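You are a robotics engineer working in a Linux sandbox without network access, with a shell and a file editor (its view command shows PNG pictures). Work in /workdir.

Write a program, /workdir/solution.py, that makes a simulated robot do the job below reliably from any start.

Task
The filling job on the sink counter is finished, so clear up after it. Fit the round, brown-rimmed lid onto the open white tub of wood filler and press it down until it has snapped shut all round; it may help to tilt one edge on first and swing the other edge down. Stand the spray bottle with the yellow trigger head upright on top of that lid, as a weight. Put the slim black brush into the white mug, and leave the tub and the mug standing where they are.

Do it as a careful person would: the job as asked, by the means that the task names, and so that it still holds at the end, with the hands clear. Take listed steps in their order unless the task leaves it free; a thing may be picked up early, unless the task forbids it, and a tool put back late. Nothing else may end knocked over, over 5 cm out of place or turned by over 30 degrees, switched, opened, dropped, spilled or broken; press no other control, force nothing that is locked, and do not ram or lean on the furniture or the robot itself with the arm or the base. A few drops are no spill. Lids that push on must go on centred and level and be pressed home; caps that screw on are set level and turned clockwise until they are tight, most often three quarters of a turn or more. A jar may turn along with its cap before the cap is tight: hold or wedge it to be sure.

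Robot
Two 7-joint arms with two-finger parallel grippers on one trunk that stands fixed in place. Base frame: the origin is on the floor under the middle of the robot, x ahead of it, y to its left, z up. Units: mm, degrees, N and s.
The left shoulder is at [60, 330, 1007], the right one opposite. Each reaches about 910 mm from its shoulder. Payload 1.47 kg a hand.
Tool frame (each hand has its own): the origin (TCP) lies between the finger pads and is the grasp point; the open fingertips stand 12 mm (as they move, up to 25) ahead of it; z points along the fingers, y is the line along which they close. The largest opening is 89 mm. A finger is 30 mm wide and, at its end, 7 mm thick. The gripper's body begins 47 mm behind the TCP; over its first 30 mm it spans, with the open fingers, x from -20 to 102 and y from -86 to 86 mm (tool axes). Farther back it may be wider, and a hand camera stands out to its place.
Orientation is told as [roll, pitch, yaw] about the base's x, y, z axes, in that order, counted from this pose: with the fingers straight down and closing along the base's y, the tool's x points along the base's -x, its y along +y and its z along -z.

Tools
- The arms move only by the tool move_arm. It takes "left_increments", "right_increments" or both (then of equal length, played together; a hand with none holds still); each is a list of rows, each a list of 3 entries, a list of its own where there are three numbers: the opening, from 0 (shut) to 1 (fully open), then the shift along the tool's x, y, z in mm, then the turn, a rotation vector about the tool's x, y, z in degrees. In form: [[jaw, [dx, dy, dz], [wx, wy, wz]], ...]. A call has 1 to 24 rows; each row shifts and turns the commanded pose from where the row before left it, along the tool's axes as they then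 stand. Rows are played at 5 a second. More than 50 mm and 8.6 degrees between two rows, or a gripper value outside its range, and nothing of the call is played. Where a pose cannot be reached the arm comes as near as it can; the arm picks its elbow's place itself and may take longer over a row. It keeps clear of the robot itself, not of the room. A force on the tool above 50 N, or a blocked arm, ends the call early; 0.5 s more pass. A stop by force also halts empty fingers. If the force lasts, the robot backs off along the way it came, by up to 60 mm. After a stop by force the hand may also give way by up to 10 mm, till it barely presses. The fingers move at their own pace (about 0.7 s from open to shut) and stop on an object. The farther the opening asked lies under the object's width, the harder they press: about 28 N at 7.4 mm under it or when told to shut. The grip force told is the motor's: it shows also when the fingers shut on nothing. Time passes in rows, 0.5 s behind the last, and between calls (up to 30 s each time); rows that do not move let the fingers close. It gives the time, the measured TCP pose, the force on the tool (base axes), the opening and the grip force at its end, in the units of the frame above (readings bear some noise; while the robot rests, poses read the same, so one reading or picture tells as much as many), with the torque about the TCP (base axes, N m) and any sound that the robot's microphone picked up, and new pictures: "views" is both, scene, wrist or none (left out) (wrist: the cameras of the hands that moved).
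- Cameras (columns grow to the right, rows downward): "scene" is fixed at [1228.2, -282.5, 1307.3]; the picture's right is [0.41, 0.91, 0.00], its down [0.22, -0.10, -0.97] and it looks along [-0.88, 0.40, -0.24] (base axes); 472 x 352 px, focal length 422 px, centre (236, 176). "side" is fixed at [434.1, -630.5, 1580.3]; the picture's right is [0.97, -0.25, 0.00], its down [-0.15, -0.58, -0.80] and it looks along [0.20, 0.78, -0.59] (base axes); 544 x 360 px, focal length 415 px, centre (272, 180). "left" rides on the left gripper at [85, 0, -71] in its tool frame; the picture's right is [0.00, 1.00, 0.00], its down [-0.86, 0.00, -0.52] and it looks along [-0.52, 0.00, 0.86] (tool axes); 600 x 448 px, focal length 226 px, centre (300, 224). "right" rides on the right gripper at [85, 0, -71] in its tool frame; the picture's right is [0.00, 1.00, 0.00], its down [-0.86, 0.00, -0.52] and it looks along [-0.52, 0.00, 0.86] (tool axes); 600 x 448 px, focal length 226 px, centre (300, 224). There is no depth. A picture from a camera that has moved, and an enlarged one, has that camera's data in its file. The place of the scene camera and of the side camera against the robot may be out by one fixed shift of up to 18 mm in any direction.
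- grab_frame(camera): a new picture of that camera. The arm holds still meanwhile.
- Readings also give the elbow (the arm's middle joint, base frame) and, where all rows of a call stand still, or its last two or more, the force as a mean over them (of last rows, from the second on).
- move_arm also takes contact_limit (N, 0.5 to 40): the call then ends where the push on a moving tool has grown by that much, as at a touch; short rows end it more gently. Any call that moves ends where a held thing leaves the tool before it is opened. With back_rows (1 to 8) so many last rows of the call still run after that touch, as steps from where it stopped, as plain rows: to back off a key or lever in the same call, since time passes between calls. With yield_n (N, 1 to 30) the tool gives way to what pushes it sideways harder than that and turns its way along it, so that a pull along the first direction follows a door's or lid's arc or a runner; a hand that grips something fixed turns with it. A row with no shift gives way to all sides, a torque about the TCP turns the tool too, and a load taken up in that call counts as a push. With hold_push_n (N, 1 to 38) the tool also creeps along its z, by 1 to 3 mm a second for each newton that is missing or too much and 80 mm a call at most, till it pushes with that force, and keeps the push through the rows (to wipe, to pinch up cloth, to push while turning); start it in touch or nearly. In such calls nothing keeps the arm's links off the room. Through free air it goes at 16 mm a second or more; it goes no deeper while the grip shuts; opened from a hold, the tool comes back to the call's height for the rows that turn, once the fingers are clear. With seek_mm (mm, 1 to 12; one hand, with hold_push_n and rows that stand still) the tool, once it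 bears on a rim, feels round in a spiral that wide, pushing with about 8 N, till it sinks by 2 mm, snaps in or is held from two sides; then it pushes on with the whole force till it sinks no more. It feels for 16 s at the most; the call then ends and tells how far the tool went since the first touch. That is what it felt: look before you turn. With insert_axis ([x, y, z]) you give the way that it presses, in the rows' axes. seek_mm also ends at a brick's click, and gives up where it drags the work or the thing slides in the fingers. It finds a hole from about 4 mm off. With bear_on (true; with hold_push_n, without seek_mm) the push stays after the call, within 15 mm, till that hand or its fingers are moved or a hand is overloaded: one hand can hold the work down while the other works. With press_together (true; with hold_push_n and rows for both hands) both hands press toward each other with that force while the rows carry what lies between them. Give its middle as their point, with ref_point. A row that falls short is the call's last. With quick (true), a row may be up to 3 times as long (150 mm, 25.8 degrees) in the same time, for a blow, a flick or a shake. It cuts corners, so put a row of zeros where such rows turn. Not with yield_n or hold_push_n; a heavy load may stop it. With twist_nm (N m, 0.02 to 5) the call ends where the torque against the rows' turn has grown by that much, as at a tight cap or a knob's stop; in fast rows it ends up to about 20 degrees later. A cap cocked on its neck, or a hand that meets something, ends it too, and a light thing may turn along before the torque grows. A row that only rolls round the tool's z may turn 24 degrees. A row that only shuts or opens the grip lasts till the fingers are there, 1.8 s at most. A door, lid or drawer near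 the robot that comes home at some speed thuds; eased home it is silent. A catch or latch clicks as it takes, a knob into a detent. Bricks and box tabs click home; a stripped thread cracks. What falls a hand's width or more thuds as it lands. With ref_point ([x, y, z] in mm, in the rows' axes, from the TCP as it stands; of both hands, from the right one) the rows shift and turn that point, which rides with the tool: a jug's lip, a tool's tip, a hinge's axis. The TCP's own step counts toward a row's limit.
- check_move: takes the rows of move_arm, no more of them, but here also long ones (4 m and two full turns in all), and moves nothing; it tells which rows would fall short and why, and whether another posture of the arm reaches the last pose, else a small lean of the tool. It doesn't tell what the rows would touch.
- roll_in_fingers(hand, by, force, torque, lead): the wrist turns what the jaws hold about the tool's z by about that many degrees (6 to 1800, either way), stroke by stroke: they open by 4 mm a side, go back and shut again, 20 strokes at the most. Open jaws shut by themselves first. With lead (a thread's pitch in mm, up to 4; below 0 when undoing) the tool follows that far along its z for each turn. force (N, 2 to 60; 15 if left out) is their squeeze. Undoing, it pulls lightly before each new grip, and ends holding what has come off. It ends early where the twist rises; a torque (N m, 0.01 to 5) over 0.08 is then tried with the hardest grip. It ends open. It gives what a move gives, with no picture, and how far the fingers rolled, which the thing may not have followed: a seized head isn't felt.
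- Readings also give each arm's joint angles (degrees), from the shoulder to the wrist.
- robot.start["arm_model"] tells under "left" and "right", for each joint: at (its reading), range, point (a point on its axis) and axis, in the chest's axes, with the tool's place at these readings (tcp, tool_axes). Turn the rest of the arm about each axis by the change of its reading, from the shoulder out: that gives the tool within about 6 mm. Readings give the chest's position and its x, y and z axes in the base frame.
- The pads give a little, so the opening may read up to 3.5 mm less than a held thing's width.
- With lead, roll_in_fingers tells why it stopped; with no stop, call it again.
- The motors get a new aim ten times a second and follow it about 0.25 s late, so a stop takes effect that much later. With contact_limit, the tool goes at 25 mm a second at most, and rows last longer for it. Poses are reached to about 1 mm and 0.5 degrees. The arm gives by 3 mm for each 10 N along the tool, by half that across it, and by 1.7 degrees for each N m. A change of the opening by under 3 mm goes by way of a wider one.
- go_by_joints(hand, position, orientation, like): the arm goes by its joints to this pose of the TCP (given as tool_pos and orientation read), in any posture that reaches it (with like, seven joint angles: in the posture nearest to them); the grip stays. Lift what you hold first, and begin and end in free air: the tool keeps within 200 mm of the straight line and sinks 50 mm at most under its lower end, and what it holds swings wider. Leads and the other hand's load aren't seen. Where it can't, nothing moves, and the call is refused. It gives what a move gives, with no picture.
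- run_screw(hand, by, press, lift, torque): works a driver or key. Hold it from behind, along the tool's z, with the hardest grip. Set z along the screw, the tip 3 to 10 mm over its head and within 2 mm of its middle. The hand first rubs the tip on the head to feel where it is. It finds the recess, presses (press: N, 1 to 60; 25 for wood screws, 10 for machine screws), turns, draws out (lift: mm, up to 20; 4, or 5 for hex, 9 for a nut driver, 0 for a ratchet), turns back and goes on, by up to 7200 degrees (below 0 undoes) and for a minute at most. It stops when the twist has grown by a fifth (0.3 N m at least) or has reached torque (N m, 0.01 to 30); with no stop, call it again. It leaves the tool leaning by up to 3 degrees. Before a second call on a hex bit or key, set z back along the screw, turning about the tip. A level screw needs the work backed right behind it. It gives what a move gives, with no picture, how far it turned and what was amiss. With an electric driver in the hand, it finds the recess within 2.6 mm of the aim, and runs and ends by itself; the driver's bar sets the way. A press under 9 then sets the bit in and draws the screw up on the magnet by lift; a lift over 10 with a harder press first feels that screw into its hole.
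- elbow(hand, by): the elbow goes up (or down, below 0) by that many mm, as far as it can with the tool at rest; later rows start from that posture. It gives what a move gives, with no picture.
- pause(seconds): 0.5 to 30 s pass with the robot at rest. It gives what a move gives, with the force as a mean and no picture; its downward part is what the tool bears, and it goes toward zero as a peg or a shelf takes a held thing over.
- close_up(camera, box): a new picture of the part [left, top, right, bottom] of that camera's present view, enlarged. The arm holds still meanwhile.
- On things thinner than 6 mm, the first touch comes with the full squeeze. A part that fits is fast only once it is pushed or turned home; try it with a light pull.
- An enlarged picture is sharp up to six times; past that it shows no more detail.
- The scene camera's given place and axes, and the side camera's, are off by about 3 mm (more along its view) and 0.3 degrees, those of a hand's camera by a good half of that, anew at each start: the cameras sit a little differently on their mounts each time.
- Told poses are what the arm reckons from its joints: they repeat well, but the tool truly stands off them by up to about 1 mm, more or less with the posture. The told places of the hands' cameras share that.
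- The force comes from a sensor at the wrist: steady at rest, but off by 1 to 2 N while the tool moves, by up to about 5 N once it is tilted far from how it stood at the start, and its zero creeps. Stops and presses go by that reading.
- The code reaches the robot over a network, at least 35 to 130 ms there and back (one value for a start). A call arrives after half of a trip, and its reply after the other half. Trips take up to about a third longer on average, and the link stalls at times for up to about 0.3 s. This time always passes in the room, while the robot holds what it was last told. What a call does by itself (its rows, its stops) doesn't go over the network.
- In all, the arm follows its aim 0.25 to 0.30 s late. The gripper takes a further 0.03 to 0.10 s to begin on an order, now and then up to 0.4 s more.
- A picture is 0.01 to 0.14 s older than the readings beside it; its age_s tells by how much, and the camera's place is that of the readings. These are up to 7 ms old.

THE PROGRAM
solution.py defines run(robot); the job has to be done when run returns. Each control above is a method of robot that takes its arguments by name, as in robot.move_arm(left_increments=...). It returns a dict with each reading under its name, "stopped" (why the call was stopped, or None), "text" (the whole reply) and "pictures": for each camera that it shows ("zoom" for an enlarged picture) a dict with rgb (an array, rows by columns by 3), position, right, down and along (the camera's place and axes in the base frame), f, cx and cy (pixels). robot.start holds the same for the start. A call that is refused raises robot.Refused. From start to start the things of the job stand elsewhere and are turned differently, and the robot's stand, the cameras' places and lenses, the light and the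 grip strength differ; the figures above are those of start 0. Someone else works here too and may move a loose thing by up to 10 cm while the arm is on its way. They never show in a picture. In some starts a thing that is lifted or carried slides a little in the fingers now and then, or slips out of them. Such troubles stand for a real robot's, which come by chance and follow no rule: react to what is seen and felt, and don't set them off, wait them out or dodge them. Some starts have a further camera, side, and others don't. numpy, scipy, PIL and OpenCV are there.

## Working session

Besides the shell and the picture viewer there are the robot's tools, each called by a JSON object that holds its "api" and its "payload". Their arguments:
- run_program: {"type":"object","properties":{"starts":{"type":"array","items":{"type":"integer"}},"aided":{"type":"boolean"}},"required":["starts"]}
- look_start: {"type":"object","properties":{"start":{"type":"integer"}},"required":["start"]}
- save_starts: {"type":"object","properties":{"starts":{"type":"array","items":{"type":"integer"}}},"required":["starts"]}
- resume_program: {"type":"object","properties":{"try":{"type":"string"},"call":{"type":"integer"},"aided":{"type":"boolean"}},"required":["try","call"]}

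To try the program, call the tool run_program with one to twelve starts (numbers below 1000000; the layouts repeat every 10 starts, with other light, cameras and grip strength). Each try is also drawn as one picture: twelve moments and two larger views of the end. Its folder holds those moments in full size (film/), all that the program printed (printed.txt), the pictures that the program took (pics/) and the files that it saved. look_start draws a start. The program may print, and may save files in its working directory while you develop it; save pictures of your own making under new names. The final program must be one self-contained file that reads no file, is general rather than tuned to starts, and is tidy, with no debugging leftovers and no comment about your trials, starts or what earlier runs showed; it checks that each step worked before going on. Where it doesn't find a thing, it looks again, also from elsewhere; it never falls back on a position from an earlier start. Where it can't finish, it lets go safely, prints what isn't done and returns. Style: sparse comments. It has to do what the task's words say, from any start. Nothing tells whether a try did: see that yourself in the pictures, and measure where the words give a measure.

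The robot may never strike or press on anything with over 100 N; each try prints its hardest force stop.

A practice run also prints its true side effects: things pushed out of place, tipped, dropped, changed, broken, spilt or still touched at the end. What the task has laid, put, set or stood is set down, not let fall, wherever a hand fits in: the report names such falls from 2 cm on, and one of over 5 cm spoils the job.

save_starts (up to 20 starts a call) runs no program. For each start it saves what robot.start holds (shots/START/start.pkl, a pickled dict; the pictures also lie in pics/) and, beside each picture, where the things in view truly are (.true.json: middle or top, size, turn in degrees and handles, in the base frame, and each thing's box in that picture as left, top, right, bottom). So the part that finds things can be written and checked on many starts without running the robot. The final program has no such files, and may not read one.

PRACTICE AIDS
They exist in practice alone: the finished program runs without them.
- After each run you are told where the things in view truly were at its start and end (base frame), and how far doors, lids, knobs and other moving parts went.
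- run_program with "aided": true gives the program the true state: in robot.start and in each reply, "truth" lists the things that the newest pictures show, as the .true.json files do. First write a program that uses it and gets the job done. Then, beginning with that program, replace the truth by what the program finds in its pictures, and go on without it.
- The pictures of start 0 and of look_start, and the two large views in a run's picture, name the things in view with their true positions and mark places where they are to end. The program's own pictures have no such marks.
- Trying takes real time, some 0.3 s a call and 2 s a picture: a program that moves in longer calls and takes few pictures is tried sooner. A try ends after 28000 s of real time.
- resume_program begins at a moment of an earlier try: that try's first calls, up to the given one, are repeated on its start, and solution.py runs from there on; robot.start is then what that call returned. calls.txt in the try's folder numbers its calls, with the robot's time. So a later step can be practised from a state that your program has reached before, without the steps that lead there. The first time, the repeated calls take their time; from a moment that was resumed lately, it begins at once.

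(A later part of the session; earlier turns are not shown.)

```bash
cd /workdir && cat src/d_motion.py src/e_ways.py
```

```text
# ---------------------------------------------------------------- motion

class Stop:
    """A pose on a way, with the opening, the load and the things it may touch on the way to it."""

    def __init__(self, pos, rot, opening, touch=(), load=None):
        self.pose, self.opening, self.touch, self.load = (pos, rot), opening, tuple(touch), load


class Load:
    """A held thing, as points in the tool frame."""

    def __init__(self, name, points, pose):
        self.name, self.points = name, (points - pose[0]) @ pose[1]


class Way:
    """One way to do a step: its stops, a cost, and whatever the step wants to keep with it."""

    def __init__(self, arm, stops, cost=0.0, **notes):
        self.arm, self.stops, self.cost, self.posture = arm, stops, cost, None
        self.__dict__.update(notes)


class Arm:
    def __init__(self, robot, room, hand):
        self.robot, self.room, self.hand = robot, room, hand
        self.chain = Chain(robot.start, hand)
        self.other = self.load = self.held_width = None
        self.random, self.snaps = np.random.default_rng(0), 0
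        self.read(robot.start)
        self.aim, self.asked = (self.pos, self.rot), min(self.opening, MAX_OPENING)

    def read(self, reply):
        self.reply = reply
        self.snaps += "snap" in reply["text"].partition("heard:")[2]
        self.pos = np.array(reply[self.hand + "_tool_pos"], float)
        self.rot = Rotation.from_euler("xyz", reply[self.hand + "_orientation"], degrees=True).as_matrix() @ TOOL_DOWN
        self.force = np.array(reply[self.hand + "_ft_force"], float)
        self.moment = np.array(reply[self.hand + "_moment"], float) * 1000
        self.opening = reply[self.hand + "_opening"]
        self.posture = np.radians(reply[self.hand + "_joint angles"])
        return reply

    # Clearance

    def bulk(self):
        """Balls that cover this arm, its hand and its load as they stand."""
        centres = self.chain.balls(self.posture[None])[0][0]
        extra = np.array([[0, 0, -115], [0, 0, -65], [0, 0, 0], [92, 0, -78]])
        radii = [70, 60 + 0.35 * self.opening, 28 + 0.4 * self.opening, 32]
        if self.load:
            extra = np.vstack([extra, self.load.points[::3]])
            radii += [20] * len(self.load.points[::3])
        return np.vstack([centres, self.pos + extra @ self.rot.T]), np.concatenate([Chain.RADII, radii])

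    def solids(self):
        """Convex sets of points that cover the arm and its hand."""
        ball = unit(box_points((-1, -1, -1), (1, 1, 1), 1))
        balls = [centre + ball * radius for centre, radius in zip(self.chain.balls(self.posture[None])[0][0], Chain.RADII)]
        links = [np.vstack(balls[i:i + 2]) for i in (0, 1, 2, 3, 4, 5, 6, 8, 9)]
        return links + [self.pos + part @ self.rot.T for part in hand_solids(self.opening)]

    def other_distance(self, points):
        centres, radii = self.other.bulk()
        flat = points.reshape(-1, 3)
        squares = (flat ** 2).sum(1)[:, None] - 2 * flat @ centres.T + (centres ** 2).sum(1)
        return (np.sqrt(np.maximum(squares, 0)) - radii).min(1).reshape(points.shape[:-1]) - 10

    def hand_clearance(self, pos, rot, opening, touch=(), load=None):
        held = (load.name,) if load else ()
        body, fingers = hand_points(round(opening))
        parts = [(body, held), (fingers, touch + held)] + ([(load.points, touch + held)] if load else [])
        least = np.full(len(pos), np.inf)
        for points, skip in parts:
            placed = pos[:, None] + points @ rot.transpose(0, 2, 1)
            least = np.minimum(least, self.room.distance(placed, skip).min(1))
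            least = np.minimum(least, self.other_distance(placed[:, ::3]).min(1))
        return least

    def link_clearance(self, q, load=None):
        centres, tcp, tool = self.chain.balls(q)
        outer, radii = centres[:, 3:], Chain.RADII[3:]
        skip = (load.name,) if load else ()
        least = (np.minimum(self.room.distance(outer, skip), self.other_distance(outer)) - radii).min(1)
        hand = tcp[:, None] + np.array([[0, 0, -250], [0, 0, -100], [0, 0, -10], [92, 0, -78]]) @ tool.transpose(0, 2, 1)
        gaps = np.linalg.norm(hand[:, :, None] - centres[:, None, :4], axis=3) - Chain.RADII[:4]
        least = np.minimum(least, (gaps - np.array([60, 70, 50, 35])[:, None]).min((1, 2)))
        fold = np.linalg.norm(hand[:, 1:, None] - centres[:, None, 4:6], axis=3) - Chain.RADII[4:6]
        return np.minimum(least, (fold - np.array([62, 50, 35])[:, None]).min((1, 2)))

    def clearance(self, q):
        """Room around the whole arm as it is now equipped, in these postures."""
        tcp, tool = self.chain.forward(q)[:2]
        return np.minimum(self.link_clearance(q, self.load) + 15,
                          self.hand_clearance(tcp, tool, max(self.asked, self.opening), (), self.load))

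    # Planning

    def trace(self, stops):
        """The poses along the stops, and the hand's least clearance on them."""
        poses, least = [], np.inf
        for before, stop in zip([None] + stops, stops):
            part = between(before.pose, stop.pose, 30, 10) if before else [stop.pose]
            pos, rot = (np.array(column) for column in zip(*part))
            least = min(least, self.hand_clearance(pos, rot, stop.opening, stop.touch, stop.load).min())
            poses += part
        return poses, least

    def rate(self, ways, from_here):
        """Give each way its best first posture and a worth; -inf where the arm cannot follow it."""
        seeds = self.posture[None] if from_here else np.vstack([self.posture, self.chain.seeds(self.random, 11)])
        owner = np.repeat(np.arange(len(ways)), len(seeds))
        longest = max(len(way.poses) for way in ways)
        padded = [way.poses + way.poses[-1:] * (longest - len(way.poses)) for way in ways]
        pos = np.array([[pose[0] for pose in poses] for poses in padded])
        rot = np.array([[pose[1] for pose in poses] for poses in padded])
        q, fine = self.chain.solve(np.tile(seeds, (len(ways), 1)), pos[owner, 0], rot[owner, 0], 30)
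        first, room, slack = q, np.full(len(q), 40.0), np.full(len(q), 25.0)
        held = next((stop.load for stop in ways[0].stops if stop.load), None)
        for i in range(longest):
            q, first, owner, room, slack = (a[fine] for a in (q, first, owner, room, slack))
            if not len(q):
                break
            before = q
            q, fine = self.chain.solve(q, pos[owner, i], rot[owner, i], 5)
            room, slack = np.minimum(room, self.link_clearance(q, held)), np.minimum(slack, self.chain.slack(q))
            fine &= (room > 0) & (slack > 2) & (np.abs(q - before).max(1) < 0.6)
        for way in ways:
            way.worth = -np.inf
        for i in np.nonzero(fine[:len(q)])[0]:
            way = ways[owner[i]]
            worth = way.merit + 0.5 * room[i] + 0.8 * slack[i] - 1.5 * length(first[i] - self.posture)
            if worth > way.worth:
                way.worth, way.posture = worth, first[i]

    def route(self, goal):
        """Postures to pass on a free way to the goal, or None."""
        start = self.posture
        near = np.minimum(self.clearance(np.array([start, goal])) - 3, 30)

        def free(path):
            q = np.vstack([np.linspace(a, b, math.ceil(np.abs(b - a).max() / 0.06) + 1) for a, b in zip(path, path[1:])])
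            need = np.minimum(near[0] + 40 * np.abs(q - start).max(1), near[1] + 40 * np.abs(q - goal).max(1))
            need = np.minimum(need, 30)
            return all((self.clearance(q[part]) >= need[part]).all() for part in (slice(None, None, 6), slice(None)))

        def backed(q):
            tcp, tool = self.chain.forward(np.tile(q, (24, 1)))[:2]
            shift = self.random.uniform(0, 1, (24, 3)) * [160, 220, 150]
            home = unit(at(self.chain.shoulder - tcp[0], 0))
            tcp = tcp - tool[:, :, 2] * shift[:, :1] + UP * shift[:, 1:2] + home * shift[:, 2:]
            moved, fine = self.chain.solve(np.tile(q, (24, 1)), tcp, tool, 12)
            return [p for p in moved[fine] if free([q, p])] + [q]

        if free([start, goal]):
            return [goal]
        outs, ins = backed(start), backed(goal)
        for spread in (0.0, 0.3, 0.6, 1.0):
            paths = []
            for _ in range(60):
                a, b = outs[self.random.integers(len(outs))], ins[self.random.integers(len(ins))]
                via = np.clip((a + b) / 2 + self.random.normal(0, spread, 7), self.chain.low + 0.1, self.chain.high - 0.1)
                paths.append([start, a, via, b, goal] if spread else [start, a, b, goal])
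            for path in sorted(paths, key=lambda path: np.linalg.norm(np.diff(path, axis=0), axis=1).sum()):
                if free(path):
                    return path[1:]
        return None

    # Acting

    def travel(self, path, pose):
        """Go through the postures, in hops short enough to keep to the planned way, and end at the pose."""
        hops = []
        for a, b in zip([self.posture] + path, path):
            hops += list(np.linspace(a, b, math.ceil(np.abs(b - a).max() / 0.9) + 1)[1:])
        for hop in hops:
            pos, rot = (part[0] for part in self.chain.forward(hop[None])[:2])
            try:
                reply = self.read(self.robot.go_by_joints(hand=self.hand, position=pos.tolist(),
                                                          orientation=orientation(rot), like=np.degrees(hop).tolist()))
            except self.robot.Refused:
                tcp, tool = self.chain.forward(np.linspace(self.posture, hop, 8)[1:])[:2]
                self.move(*zip(tcp, tool))
                continue
            self.aim = (pos, rot)
            self.check_hold()
            if reply["stopped"] or length(self.pos - pos) > 5:
                self.aim = (self.pos, self.rot)
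                raise Failed(f"the {self.hand} arm was stopped on its way")
        if length(self.aim[0] - pose[0]) > 0.7 or angle_between(self.aim[1], pose[1]) > 0.3:
            self.move(pose)

    def play(self, poses, step, degrees, **options):
        """Send the hand along the poses; tells whether it went all the way."""
        way = []
        for pose in poses:
            way += between(way[-1] if way else self.aim, pose, step, degrees)
        for i in range(0, len(way), 24):
            part = [self.aim] + way[i:i + 24]
            rows = [[self.asked / MAX_OPENING, (a[1].T @ (b[0] - a[0])).tolist(),
                     Rotation.from_matrix(a[1].T @ b[1]).as_rotvec(degrees=True).tolist()] for a, b in zip(part, part[1:])]
            reply = self.read(self.robot.move_arm(**{self.hand + "_increments": rows}, **options))
            self.check_hold()
            if reply["stopped"] or "out of reach" in reply["text"] or length(self.pos - part[-1][0]) > 40:
                self.aim = (self.pos, self.rot)
                return False
            self.aim = part[-1]
        return True

    def move(self, *poses, step=30, degrees=7):
        if not self.play(poses, step, degrees):
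            raise Failed(f"the {self.hand} hand did not get there ({self.reply['stopped'] or 'out of reach'})")

    def shift(self, by, step=30):
        self.move((self.aim[0] + by, self.aim[1]), step=step)

    def feel(self, by, limit=2.0, step=1.5):
        """Shift until something is met; tells whether it was."""
        start, rot = self.aim
        if self.play([(start + by, rot)], step, 5, contact_limit=limit):
            return False
        if not self.reply["stopped"]:
            raise Failed(f"the {self.hand} hand is at the end of its reach")
        self.aim = (start + unit(by) * (unit(by) @ (self.pos - start)), rot)
        return True

    def grip(self, opening):
        self.asked = float(opening)
        self.play([self.aim], 1, 1)
        return self.opening

    def take(self, load, least, most, put_back):
        """Shut the fingers on a thing of about this width; put_back() is to undo that after a mishap."""
        before, tare = self.asked, self.weigh()
        if not least < self.grip(0) < most:
            self.grip(before)
            self.shift(-self.aim[1][:, 2] * 45, step=10)
            raise Failed(f"the fingers did not close on the {load.name}")
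        load.put_back, load.tare = put_back, tare
        self.load, self.held_width = load, self.opening

    def check_hold(self):
        if self.load and self.opening < self.held_width * 0.4:
            name, self.load, self.aim = self.load.name, None, (self.pos, self.rot)
            self.play([(self.pos + UP * 25 - self.rot[:, 2] * 25, self.rot)], 12, 5)
            raise Failed(f"the {name} slipped out of the fingers")

    def release(self, opening):
        self.load = None
        self.grip(opening)

    def weigh(self):
        """The steady force and moment on the tool, in its own axes."""
        self.read(self.robot.pause(seconds=0.6))
        self.check_hold()
        return np.array([self.force, self.moment]) @ self.rot


def best_ways(ways, need=6.0, from_here=False, enough=6):
    """The ways that are free and within reach, best first; the poorer ones are left out once there are enough."""
    for way in ways:
        way.poses, clearance = way.arm.trace(way.stops)
        way.merit = min(clearance, 25) * 1.5 - way.cost if clearance >= need else -np.inf
    ways = sorted((way for way in ways if way.merit > -np.inf), key=lambda way: -way.merit)
    good = []
    for i in range(0, len(ways), 60):
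        for arm in {way.arm.hand: way.arm for way in ways[i:i + 60]}.values():
            arm.rate([way for way in ways[i:i + 60] if way.arm is arm], from_here)
        good += [way for way in ways[i:i + 60] if way.worth > -np.inf]
        if len(good) >= enough and max(way.worth for way in good) > ways[i:i + 60][-1].merit + 28:
            break
    return sorted(good, key=lambda way: -way.worth)


def begin(ways, what, need=6.0, least=-np.inf):
    """Take the best way that can be got to, and go to its first stop."""
    for way in [way for way in best_ways(ways, need)[:8] if way.worth > least]:
        arm, first = way.arm, way.stops[0]
        asked, arm.asked = arm.asked, arm.asked if arm.load else max(arm.asked, first.opening)
        path = arm.route(way.posture)
        arm.asked = asked
        if path:
            if not arm.load and abs(arm.asked - first.opening) > 1:
                arm.grip(first.opening)
            arm.travel(path, first.pose)
            return way
    raise Failed(f"no free way to {what}")


# ---------------------------------------------------------------- ways to do the steps

LID_INSET = 20.0  # how far the lid's middle stays on the counter while its rim overhangs
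PINCH = np.array([0.0, 0.0, LID_R + 25 - 11])  # the lid's middle in the hand that pinches its rim
CARRY, HOVER = 120.0, 55.0  # the lid's height over the tub on the way there, and while the two are lined up
STEEPEST = 42.0  # the most that the lid may droop in the fingers and still be hooked on
NECK_H, NECK_WIDTH, NECK_AHEAD = 184.0, 49.0, 10.0
BOTTLE_GAP = 55.0  # the carried bottle's height over the lid; it may slide this far before its head catches
BRUSH_GAP = 26.0
END_GRIPS = ((1, 136, 0), (1, 118, 4), (-1, BRUSH_L - BRUSH_HEAD - 4, 15))  # the head goes in first where it can
ANY_GRIPS = END_GRIPS + ((1, 90, 0), (1, 60, 0), (-1, 15, 4), (-1, 45, 0), (-1, 75, 0))


def facing(arm, point):
    """The level direction from the arm's shoulder to the point."""
    return unit(at(point - arm.chain.shoulder, 0))


def tip_offset(rot, opening=0.0):
    """From a spot on a level surface to the TCP, when the fingertips stand on it."""
    reach = tip_reach(opening)
    corners = np.array([[x, y * (opening / 2 + 7), reach] for x in (-15, 15) for y in (-1, 1)]) @ rot.T
    return -corners[corners[:, 2] < corners[:, 2].min() + 2].mean(0) * [1, 1, 0] - UP * corners[:, 2].min()


def camera_pose(eye, target, roll=0.0):
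    """The tool pose that puts its camera at eye, with the target in the free part of the picture."""
    along = unit(target - eye)
    right = turn(along, roll) @ unit(np.cross(UP, along))
    along = turn(right, -12) @ along
    rot = np.array([right, np.cross(along, right), along]).T @ CAMERA_AXES
    rot = Rotation.from_matrix(rot).as_matrix()
    return eye - rot @ CAMERA_PLACE, rot


def fingertip_ways(arms, spots, touch, lift=45.0):
    """Ways to come down on the first spot with shut fingers and pass over the others."""
    ways = []
    for arm, lean, yaw in itertools.product(arms, (0, 15, 30), range(-90, 91, 30)):
        out = facing(arm, spots[0])
        rot = turn(np.cross(UP, out), -lean) @ turn(UP, azimuth(out) + yaw) @ TOOL_DOWN
        offset = tip_offset(rot)
        stops = [Stop(spots[0] + offset + UP * lift, rot, 0)] + [Stop(spot + offset, rot, 0, touch) for spot in spots]
        stops.append(Stop(spots[-1] + offset + UP * lift, rot, 0, touch))
        ways.append(Way(arm, stops, 0.3 * lean + 0.03 * abs(yaw), offset=offset))
    return ways


def hooked_pose(tub, rot, middle, droop, tilt, over, high):
    """The hand's pose with the lid tilted and its far edge at the tub's far rim.

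    middle is where the lid's middle would be in the tool frame without its droop about the pinched rim.
    """
    ahead, across = rot[:, 2], np.cross(UP, rot[:, 2])
    rim = tub + ahead * (TUB_R + over) + UP * (TUB_H + high) - turn(across, tilt) @ ahead * (TUB_R + LID_R)
    tipped = turn(across, max(tilt - droop, 0))
    return rim - tipped @ (rot @ middle - ahead * LID_R), tipped @ rot


def lid_ways(arms, room, lid, swings=(0, -25, 25)):
    """Ways to pinch the overhanging rim of a lid at this place and hook it on the tub."""
    counter, tub, ways = room.counter, room.things["tub"], []
    for arm, side, slant, swing in itertools.product(arms, (-1, 1), range(-36, 37, 9), swings):
        ahead = turn(UP, slant) @ counter.inward
        rot = tool_axes(ahead, np.cross(UP, ahead) * side)
        pos = lid + UP * (LID_H / 2 + 0.5) - rot @ PINCH
        load = Load("lid", np.vstack([ring(lid, LID_R), ring(lid + UP * LID_H, LID_R)]), (pos, rot))
        end = turn(UP, swing) @ rot
        above = hooked_pose(tub, end, PINCH, 0, 0, 0, CARRY)
        stops = [Stop(pos - ahead * 45, rot, 30, ["lid"]), Stop(pos, rot, 30, ["lid"]),
                 Stop(pos + UP * 25, rot, 10, ["counter"], load),
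                 Stop(at(pos + counter.inward * 50, above[0][2]), rot, 10, (), load), Stop(*above, 10, (), load),
                 Stop(*hooked_pose(tub, end, PINCH, 0, 20, 12, 0), 10, ["tub"], load),
                 Stop(*hooked_pose(tub, end, PINCH, 0, 10, -45, 10), 17, ["tub", "lid"])]
        ways.append(Way(arm, stops, 0.15 * abs(slant) + 0.1 * abs(swing)))
    return ways


def nudge_ways(arms, lid, out):
    """Ways to push the lid's rim in from the side out, with the flank of the shut fingers."""
    ways = []
    for arm, lean, roll, side in itertools.product(arms, (0, 15, 30, 45), range(-30, 31, 15), (1, -1)):
        rot = turn(out, roll) @ turn(np.cross(UP, out), -lean) @ tool_axes(-UP, out * side)
        pos = lid + UP * 4 + out * (LID_R + lean / 15) + rot @ [15 * side, 0, -15]
        stops = [Stop(pos + out * 12 + UP * 45, rot, 0), Stop(pos + out * 12, rot, 0, ["lid", "tub"]),
                 Stop(pos - out * 7, rot, 0, ["lid", "tub"])]
        ways.append(Way(arm, stops, 0.5 * lean + 0.1 * abs(roll)))
    return ways


def bottle_ways(arms, room, goal):
    """Ways to take the bottle by its neck and stand it on the goal."""
    foot, ways = room.things["bottle"], []
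    points = np.vstack([ring(foot + UP * h, BOTTLE_R, 8) for h in (0, 75, 150, 260)])
    aside = max(ring(np.zeros(3), 15), key=lambda by: room.distance(points + by + UP * 15, ("bottle", "counter")).min()
                - 0.05 * length(foot + by - goal))
    for arm, slant, dip, swing in itertools.product(arms, range(-60, 61, 15), (0, 15), range(-60, 61, 20)):
        level = turn(UP, slant) @ facing(arm, foot)
        ahead = turn(np.cross(UP, level), dip) @ level
        rot = tool_axes(ahead, UP)
        pos = foot + UP * NECK_H - ahead * NECK_AHEAD
        load = Load("bottle", points, (pos, rot))
        spin = turn(UP, azimuth(facing(arm, goal)) + swing - azimuth(level))
        end, high = goal + spin @ (pos - foot), max(goal[2] - foot[2], 0) + BOTTLE_GAP
        stops = [Stop(pos - level * 85, rot, 76), Stop(pos, rot, 76, ["bottle"]),
                 Stop(pos + UP * 15 + aside, rot, 48, ["counter", "wall", "lid", "tub", "mug", "brush"], load),
                 Stop(pos + UP * high + aside, rot, 48, (), load),
                 Stop(end + UP * BOTTLE_GAP, spin @ rot, 48, (), load), Stop(end, spin @ rot, 48, ["lid", "tub"], load),
                 Stop(end - spin @ level * 85, spin @ rot, 76, ["bottle"])]
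        ways.append(Way(arm, stops, 0.1 * dip + 0.06 * angle_between(spin, np.eye(3))))
    return ways


def brush_grip(room, end, grip, lean, roll, side):
    """The pose that pinches the brush no farther than grip mm from the end that goes in first."""
    axis = room.brush_axis * end
    rot = turn(axis, roll) @ turn(np.cross(UP, axis), -lean) @ tool_axes(-UP, axis * side)
    spot = at(room.things["brush"] + axis * (BRUSH_L / 2 - grip + 10 * math.tan(math.radians(lean))), room.counter.top + 1)
    corner = np.array([-15 * side, 0, tip_reach(BRUSH_GAP)])
    return spot + UP * (BRUSH_GAP / 2 + 7) * abs(rot[2, 1]) - rot @ corner, rot


def brush_load(room, end, pose):
    """The brush in the hand; its first point is the end that goes in first."""
    return Load("brush", room.things["brush"] + np.linspace(0.5, -0.5, 7)[:, None] * room.brush_axis * end * BRUSH_L, pose)


def brush_pick_ways(arms, room, grips):
    """Ways to pinch the brush and lift it; a grip is the end that goes first, how far from it, and a cost."""
    ways = []
    for arm, (end, grip, cost), lean, roll, side in itertools.product(arms, grips, range(0, 61, 15), (-6, 0, 6), (1, -1)):
        pos, rot = brush_grip(room, end, grip, lean, roll, side)
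        load = brush_load(room, end, (pos, rot))
        back = unit(UP - rot[:, 2])
        stops = [Stop(pos + back * 55, rot, BRUSH_GAP), Stop(pos, rot, BRUSH_GAP, ["brush", "counter"]),
                 Stop(pos + back * 25, rot, 10, ["counter", "mug", "tub", "wall"], load)]
        cost += 0.15 * abs(lean - 15) + 2 * abs(roll)
        ways.append(Way(arm, stops, cost, grip=(end, grip, lean, roll, side), load=load))
    return ways


def brush_shift_ways(room, pick):
    """Ways to go on from a pick and lay the brush down in the open."""
    (pos, rot), lifted, ways = pick.stops[1].pose, pick.stops[2].pose[0], []
    for far, bearing in itertools.product((50, 90, 130), range(0, 360, 30)):
        by = heading(bearing) * far
        points = pos + by + pick.load.points @ rot.T
        free = min(room.distance(points, ("brush", "counter")).min(), 2 * room.counter.margin(points).min(), 90)
        onward = room.thing_distance("tub", np.linspace(points.mean(0), room.things["mug"], 9)).min()
        stops = [Stop(lifted + by, rot, 10, ["mug", "tub"], pick.load), Stop(pos + by, rot, 10, ["counter"], pick.load)]
        if free > 30:
            ways.append(Way(pick.arm, pick.stops + stops, 0.05 * far - 0.5 * (free + min(onward, 60)), grip=pick.grip, by=by))
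    return ways


def brush_drop_ways(arm, mug, load):
    """Ways to lower the held brush aslant until its end is on the mug's floor."""
    tip, axis, ways = load.points[0], unit(load.points[0] - load.points[-1]), []
    for bearing, roll in itertools.product(range(0, 360, 30), range(0, 360, 45)):
        level = heading(bearing)
        slanted = turn(np.cross(UP, level), 66) @ level
        rot = tool_axes(slanted, turn(slanted, roll) @ -level) @ tool_axes(axis, UP).T
        if rot[2, 2] > 0.1 or rot[:, 2] @ facing(arm, mug) < -0.3:
            continue
        pos = mug + level * 14 + UP * 7 - rot @ tip
        stops = [Stop(pos + UP * (MUG_H + 25) - level * 20, rot, 10, (), load), Stop(pos, rot, 10, ["mug", "counter"], load),
                 Stop(pos - rot[:, 2] * 45 + UP * 15, rot, 22, ["mug", "brush"])]
        ways.append(Way(arm, stops, 0.04 * min(roll, 360 - roll)))
    return ways


def brush_carry_ways(arm, mug, load, lead):
    """Ways to go on from the stops in lead straight to the mug, with the brush over the counter, and into it."""
    (pos, rot), tip, ways = lead[-1].pose, load.points[0], []
    away = at(pos + rot @ tip - mug, 0)
    beside = mug + away * min(1, 85 / length(away)) + UP * (MUG_H + 22)
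    rise = Stop(pos + UP * max(0, mug[2] + (70 if length(away) > 90 else MUG_H + 10) - (pos + rot @ tip)[2]), rot, 10, ["mug"], load)
    for way in brush_drop_ways(arm, mug, load):
        turns = [rot] + [pose[1] for pose in between((pos, rot), (pos, way.stops[0].pose[1]), 1, 10)]
        for via in (turns[len(turns) // 2], turns[-1]):
            ways.append(Way(arm, lead + [rise, Stop(beside - via @ tip, via, 10, (), load)] + way.stops, way.cost + 0.8 * len(turns)))
    return ways


def watch_ways(arm, target, distances=(150, 220, 290), heights=(380, 450)):
    """Places near the arm's shoulder from which its camera sees the target."""
    out, ways = facing(arm, target), []
    aside = np.cross(UP, out) * (1 if arm.hand == "left" else -1)
    for reach, wide, high in itertools.product(distances, (-140, -70, 0, 70), heights):
        eye = at(arm.chain.shoulder + out * reach + aside * wide, target[2] + high)
        ways.append(Way(arm, [Stop(*camera_pose(eye, target), arm.asked)], -0.08 * wide + 0.02 * reach))
    return ways


def glance_ways(arm, bearing):
    """Ways to turn the hand about where it is, so that its camera looks down along the bearing."""
    eye, ways = arm.pos + arm.rot @ CAMERA_PLACE, []
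    for short, roll, rise in itertools.product((0, 0.25, 0.5), (0, -20, 20), (0, 50)):
        place = at(eye, max(eye[2], arm.chain.shoulder[2] + 320 + rise))
        pose = camera_pose(place, place + heading(bearing * (1 - short)) - UP * 0.85, roll)
        ways.append(Way(arm, [Stop(arm.pos, arm.rot, arm.asked), Stop(*pose, arm.asked)], 60 * short + 0.3 * abs(roll)))
    return ways
```

```bash
cd /workdir && cat src/f_eyes.py
```

```text
# ---------------------------------------------------------------- finding things

OUTLINES = {"lid": lid_outline, "tub": tub_outline, "mug": mug_outline, "bottle": bottle_outline, "brush": brush_outline}
TURNS = {"bottle": range(0, 360, 30), "brush": range(0, 360, 6)}
EXTENTS = {"lid": (LID_R, -10, 20), "tub": (TUB_R, 0, TUB_H), "mug": (MUG_R, 40, MUG_H + 10),
           "bottle": (45, 190, BOTTLE_H + 10), "brush": (BRUSH_L / 2, -5, 5)}
LIKELY, SURE = 0.3, 0.55  # merits from which a sight counts, and from which no wider search is needed


def merit_of(shares):
    """How well an outline fits, from its shares in each view."""
    each = shares[:, 1] - 0.3 * shares[:, 0]
    return float(np.sum(np.where(each > 0, each, each / 2)))


class Sight:
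    """An outline fitted to the views, from a peak of the search."""

    def __init__(self, views, outline, peak, height_doubt=0.01):
        _, place, degrees, shifts = peak
        x, self.shifts, shares = fit(views, lambda x: [(outline, (x[:3], turn(UP, x[3])))], [*place, degrees],
                                     [30, 30, height_doubt, 20], shifts)
        self.views, self.foot, self.degrees, self.shares = views, x[:3], x[3], shares[:, 0]
        self.merit = merit_of(self.shares)


def best_sight(sights):
    return max(sights, key=lambda sight: sight.merit, default=None)


def pose_scores(views, outline, poses):
    """How well the outline shows at each pose."""
    nudges, scores = box_points((-1, -1, -1), (1, 1, 1), 1), np.zeros(len(poses))
    for view, (i, pose) in itertools.product(views, enumerate(poses)):
        agree, seen = Probes(view, outline, pose).score(nudges * view.doubt, 4)
        scores[i] += (agree - 0.2 * seen).max()
    return scores


class Eyes:
    """Takes the pictures and keeps the room's things where they are seen."""

    def __init__(self, robot, room, arms):
        self.robot, self.room = robot, room
        self.arms = {arm.hand: arm for arm in arms}
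        self.first = robot.start["pictures"]
        self.mounts, self.offsets = {}, {}
        for hand, arm in self.arms.items():
            picture = self.first[hand]
            axes = np.array([picture["right"], picture["down"], picture["along"]])
            self.mounts[hand] = ((picture["position"] - arm.pos) @ arm.rot, axes @ arm.rot)
        self.overview = [self.view(camera, picture) for camera, picture in self.first.items()]

    def view(self, camera, picture, skip=()):
        view = View(picture, camera, 2.0 if camera in self.arms else 4.0 if camera in self.offsets else 10.0)
        view.offset = self.offsets.get(camera, 0)
        view.eye = view.eye - view.offset
        view.hide([solid for arm in self.arms.values() for solid in arm.solids()] + self.room.solids(skip))
        return view

    def lens(self, camera):
        """The camera as it stands now, with its first picture."""
        picture = dict(self.first[camera])
        if camera in self.arms:
            arm, (place, axes) = self.arms[camera], self.mounts[camera]
            picture["position"] = arm.pos + arm.rot @ place
            picture["right"], picture["down"], picture["along"] = axes @ arm.rot.T
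        return picture

    def look(self, points, skip):
        """New views, enlarged on the points, from the cameras that show some of them."""
        views = []
        for camera in self.first:
            view = self.view(camera, self.lens(camera), skip)
            pixels = view.pixels(points)
            if np.mean(look_up(view.nearest, pixels[None]) > length(points.mean(0) - view.eye) - 60) < 0.1:
                continue
            pixels = np.clip(pixels[pixels[:, 0] > -1e4], 0, view.size)
            low, high = pixels.min(0), pixels.max(0)
            half = view.size / 2 * np.clip(((high - low) / view.size).max(), 1 / 5, 1)
            middle = np.clip((low + high) / 2, half, view.size - half)
            box = np.round(np.concatenate([middle - half, middle + half])).astype(int).tolist()
            views.append(self.view(camera, self.robot.close_up(camera=camera, box=box)["pictures"]["zoom"], skip))
        return views

    def look_at(self, name, middle, reach):
        radius, low, high = EXTENTS[name]
        points = [ring(middle + UP * h, (radius + reach) * share) for h in (low, high) for share in (0.3, 0.65, 1)]
        return self.look(np.vstack(points), (name, "tub") if name == "lid" else (name,))

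    def spot(self, name, views, middle, reach):
        """The best sight of the thing within reach of middle, at any level it can stand at."""
        counter, levels = self.room.counter, [(OUTLINES[name], BRUSH_R if name == "brush" else 0)]
        levels += {"lid": [(shut_outline, SHUT_H - LID_H)], "bottle": [(bottle_outline, SHUT_H)]}.get(name, [])
        sights = []
        for outline, height in levels:
            if reach > 50 or abs(counter.top + height - middle[2]) < 20:
                peaks = search(views, outline, at(middle, counter.top + height), reach, TURNS.get(name, (0,)), 4.0,
                               lambda places: counter.margin(places) > (-25 if name == "lid" else 15))
                sights += [Sight(views, outline, peak) for peak in peaks if peak[0] > peaks[0][0] / 2]
        return best_sight(sights)

    def note(self, name, sight):
        if name == "mug" and length(sight.foot - self.room.things["mug"]) > 12:
            self.room.handle = None
        self.room.things[name] = sight.foot
        if name == "brush":
            self.room.brush_axis = heading(sight.degrees)
        if name == "lid" and sight.foot[2] > self.room.counter.top + TUB_H / 2:
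            self.room.things["tub"] = at(sight.foot, self.room.counter.top)

    def calibrate(self, sight):
        """Learn how far off the fixed cameras stand from a thing that a hand's camera has seen too."""
        good = {view.camera: view.offset + shift for view, shift, share in zip(sight.views, sight.shifts, sight.shares)
                if share[1] > 0.6}
        if good.keys() & self.arms.keys():
            self.offsets.update({camera: offset for camera, offset in good.items() if camera not in self.arms})

    def find(self, name, everywhere=False):
        """Look for the thing where it was, then round that place; tells whether it was found."""
        counter, last = self.room.counter, self.room.things.get(name)
        sight = None if last is None else self.spot(name, self.look_at(name, last, 25), last, 16)
        if not sight or sight.merit < SURE or length(sight.foot - last) > 7:
            middle, reach = (counter.corner + counter.axes @ [-130, 290, 0], 380) if everywhere or last is None else (last, 130)
            sight = self.spot(name, self.look_at(name, middle, reach), middle, reach) or sight
            if not sight or sight.merit < LIKELY / 2:
                return False
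            sight = self.spot(name, self.look_at(name, sight.foot, 25), sight.foot, 16)
        if not sight or sight.merit < LIKELY:
            return False
        self.note(name, sight)
        self.calibrate(sight)
        return True

    def gather(self, cameras):
        """Add whole pictures to the overview."""
        self.overview += [self.view(camera, self.robot.grab_frame(camera=camera)["pictures"][camera]) for camera in cameras]

    def survey(self):
        """Find the counter and what stands on it in the overview; tells whether that worked."""
        def in_reach(places):
            return (places[..., 0] > -100) & (np.abs(np.hypot(places[..., 0], places[..., 1]) - 650) < 350)

        views = self.overview
        peaks = [peak for z in range(800, 1100, 30) for peak in search(views, lid_outline, at((200, 0), z), 850, (0,), 8, in_reach)]
        if not peaks:
            return False
        sights = {"lid": Sight(views, lid_outline, max(peaks, key=lambda peak: peak[0]), 30)}
        for name in ("tub", "mug", "bottle"):
            peaks = search(views, OUTLINES[name], sights["lid"].foot, 650, TURNS.get(name, (0,))[::2], 6, in_reach)
            sights[name] = best_sight(Sight(views, OUTLINES[name], peak) for peak in peaks)
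        self.log = sights
        if not all(sight and sight.merit > SURE for sight in sights.values()):
            return False
        self.room.things.update({name: sight.foot for name, sight in sights.items()})
        self.calibrate(sights["lid"])
        for view in views:
            view.hide(self.room.solids(()))
            view.eye = view.eye - self.offsets.get(view.camera, 0)
        self.room.counter = find_counter(views, sights["lid"].foot, list(self.room.things.values()))
        return True

    def place_counter(self):
        self.room.counter = fit_counter(self.overview, self.room.counter)

    def find_handle(self):
        """Note the way that the mug's handle points, if one way stands out."""
        mug, bearings = self.room.things["mug"], np.arange(0, 360, 10)
        views = self.look(np.vstack([ring(mug + UP * h, 85) for h in (0, MUG_H)]), ())
        scores = pose_scores(views, handle_outline, [(mug, turn(UP, bearing)) for bearing in bearings])
        if scores.max() > np.roll(scores, -scores.argmax())[3:-2].max() + 0.2:
            self.room.handle = heading(bearings[scores.argmax()])

    def held_lid(self, arm):
        """See how the held lid hangs (middle and droop, as for hooked_pose); tells whether the tub is seen under it."""
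        ahead, tub, load = arm.rot[:, 2], self.room.things["tub"], arm.load
        level = tool_axes(np.cross(ahead, np.cross(UP, ahead)), ahead)

        def lid(x):
            axes = turn(level[:, 1], x[3]) @ level
            return [(lid_outline, (arm.pos + arm.rot @ x[:3] - ahead * LID_R + axes @ [LID_R, 0, -LID_H / 2], axes))]

        def both(x):
            return lid(x) + [(tub_outline, (at(x[4:], tub[2]), np.eye(3)))]

        rim = ring(arm.pos + arm.rot @ PINCH, LID_R + 12)
        views = self.look(np.vstack([rim + UP * 12, rim - UP * 80, ring(tub, TUB_R + 12)]), ("lid", "tub"))
        doubts, reaches = [3, 1.5, 4, 8, 15, 15], (9, 6, 4, 2.5, 1.5, 1.5)
        fits = [fit(views, lid, [*PINCH, droop], doubts[:4], np.zeros((len(views), 3)), reaches) for droop in range(0, 105, 8)]
        x, shifts, shares = max(fits, key=lambda found: merit_of(found[2][:, 0]))
        self.log = x, shares, views, lid, shifts
        if merit_of(shares[:, 0]) < LIKELY:
            raise Failed("the lid is not seen in the fingers")
        load.middle, load.droop = x[:3], x[3]
        for peak in search(views, tub_outline, tub, 24)[:1]:
            x, _, shares = fit(views, both, [*PINCH, load.droop, *peak[1][:2]], doubts, shifts, reaches[1:])
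            self.log = x, shares, views, both, _
            if min(merit_of(shares[:, 0]), merit_of(shares[:, 1])) > LIKELY:
                load.middle, load.droop, self.room.things["tub"] = x[:3], x[3], at(x[4:], tub[2])
                return True
        return False

    def held_brush(self, arm):
        """See how far the brush has swung between the fingers; gives that angle and turns the load by it."""
        points = arm.load.points
        axis = unit(points[0] - points[-1])
        pivot = points[0] + axis * (([0, 0, tip_reach(arm.opening) - 5] - points[0]) @ axis)
        swings = np.arange(-48, 49, 3)
        tips = np.array([turn([0, 1, 0], swing) @ (points[0] - pivot) for swing in swings])
        views = self.look(arm.pos + (pivot + np.vstack([tips * 0.1, tips * 0.5, tips])) @ arm.rot.T, ("brush",))
        poses = [(arm.pos + arm.rot @ pivot, arm.rot @ tool_axes([0, 1, 0], tip)) for tip in tips]
        views = [view for view in views if view.camera != arm.hand]
        scores = pose_scores(views, lambda eye: shaft_outline(eye, 10, length(tips[0]) - 8), poses)
        scores -= np.minimum(0.02 * np.abs(swings), 0.2)
        swing = swings[scores.argmax()] if scores.max() > 0.35 else 0
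        arm.load.points = pivot + (points - pivot) @ turn([0, 1, 0], swing).T
        self.log = scores.max(), swing
        return abs(swing)

    def brush_in_mug(self):
        """Whether the brush is seen leaning on the mug's rim from inside."""
        rim = self.room.things["mug"] + UP * MUG_H
        views = self.look(np.vstack([ring(rim + UP * h, r) for h in (-20, 50) for r in (20, 80)]), ("mug", "brush"))
        poses = [(rim + heading(bearing) * 36, turn(UP, bearing) @ turn([0, 1, 0], -slope))
                 for bearing, slope in itertools.product(range(0, 360, 6), (40, 48, 56, 64))]
        self.log = pose_scores(views, lambda eye: shaft_outline(eye, -12, 32), poses).max()
        return self.log > 0.9
```

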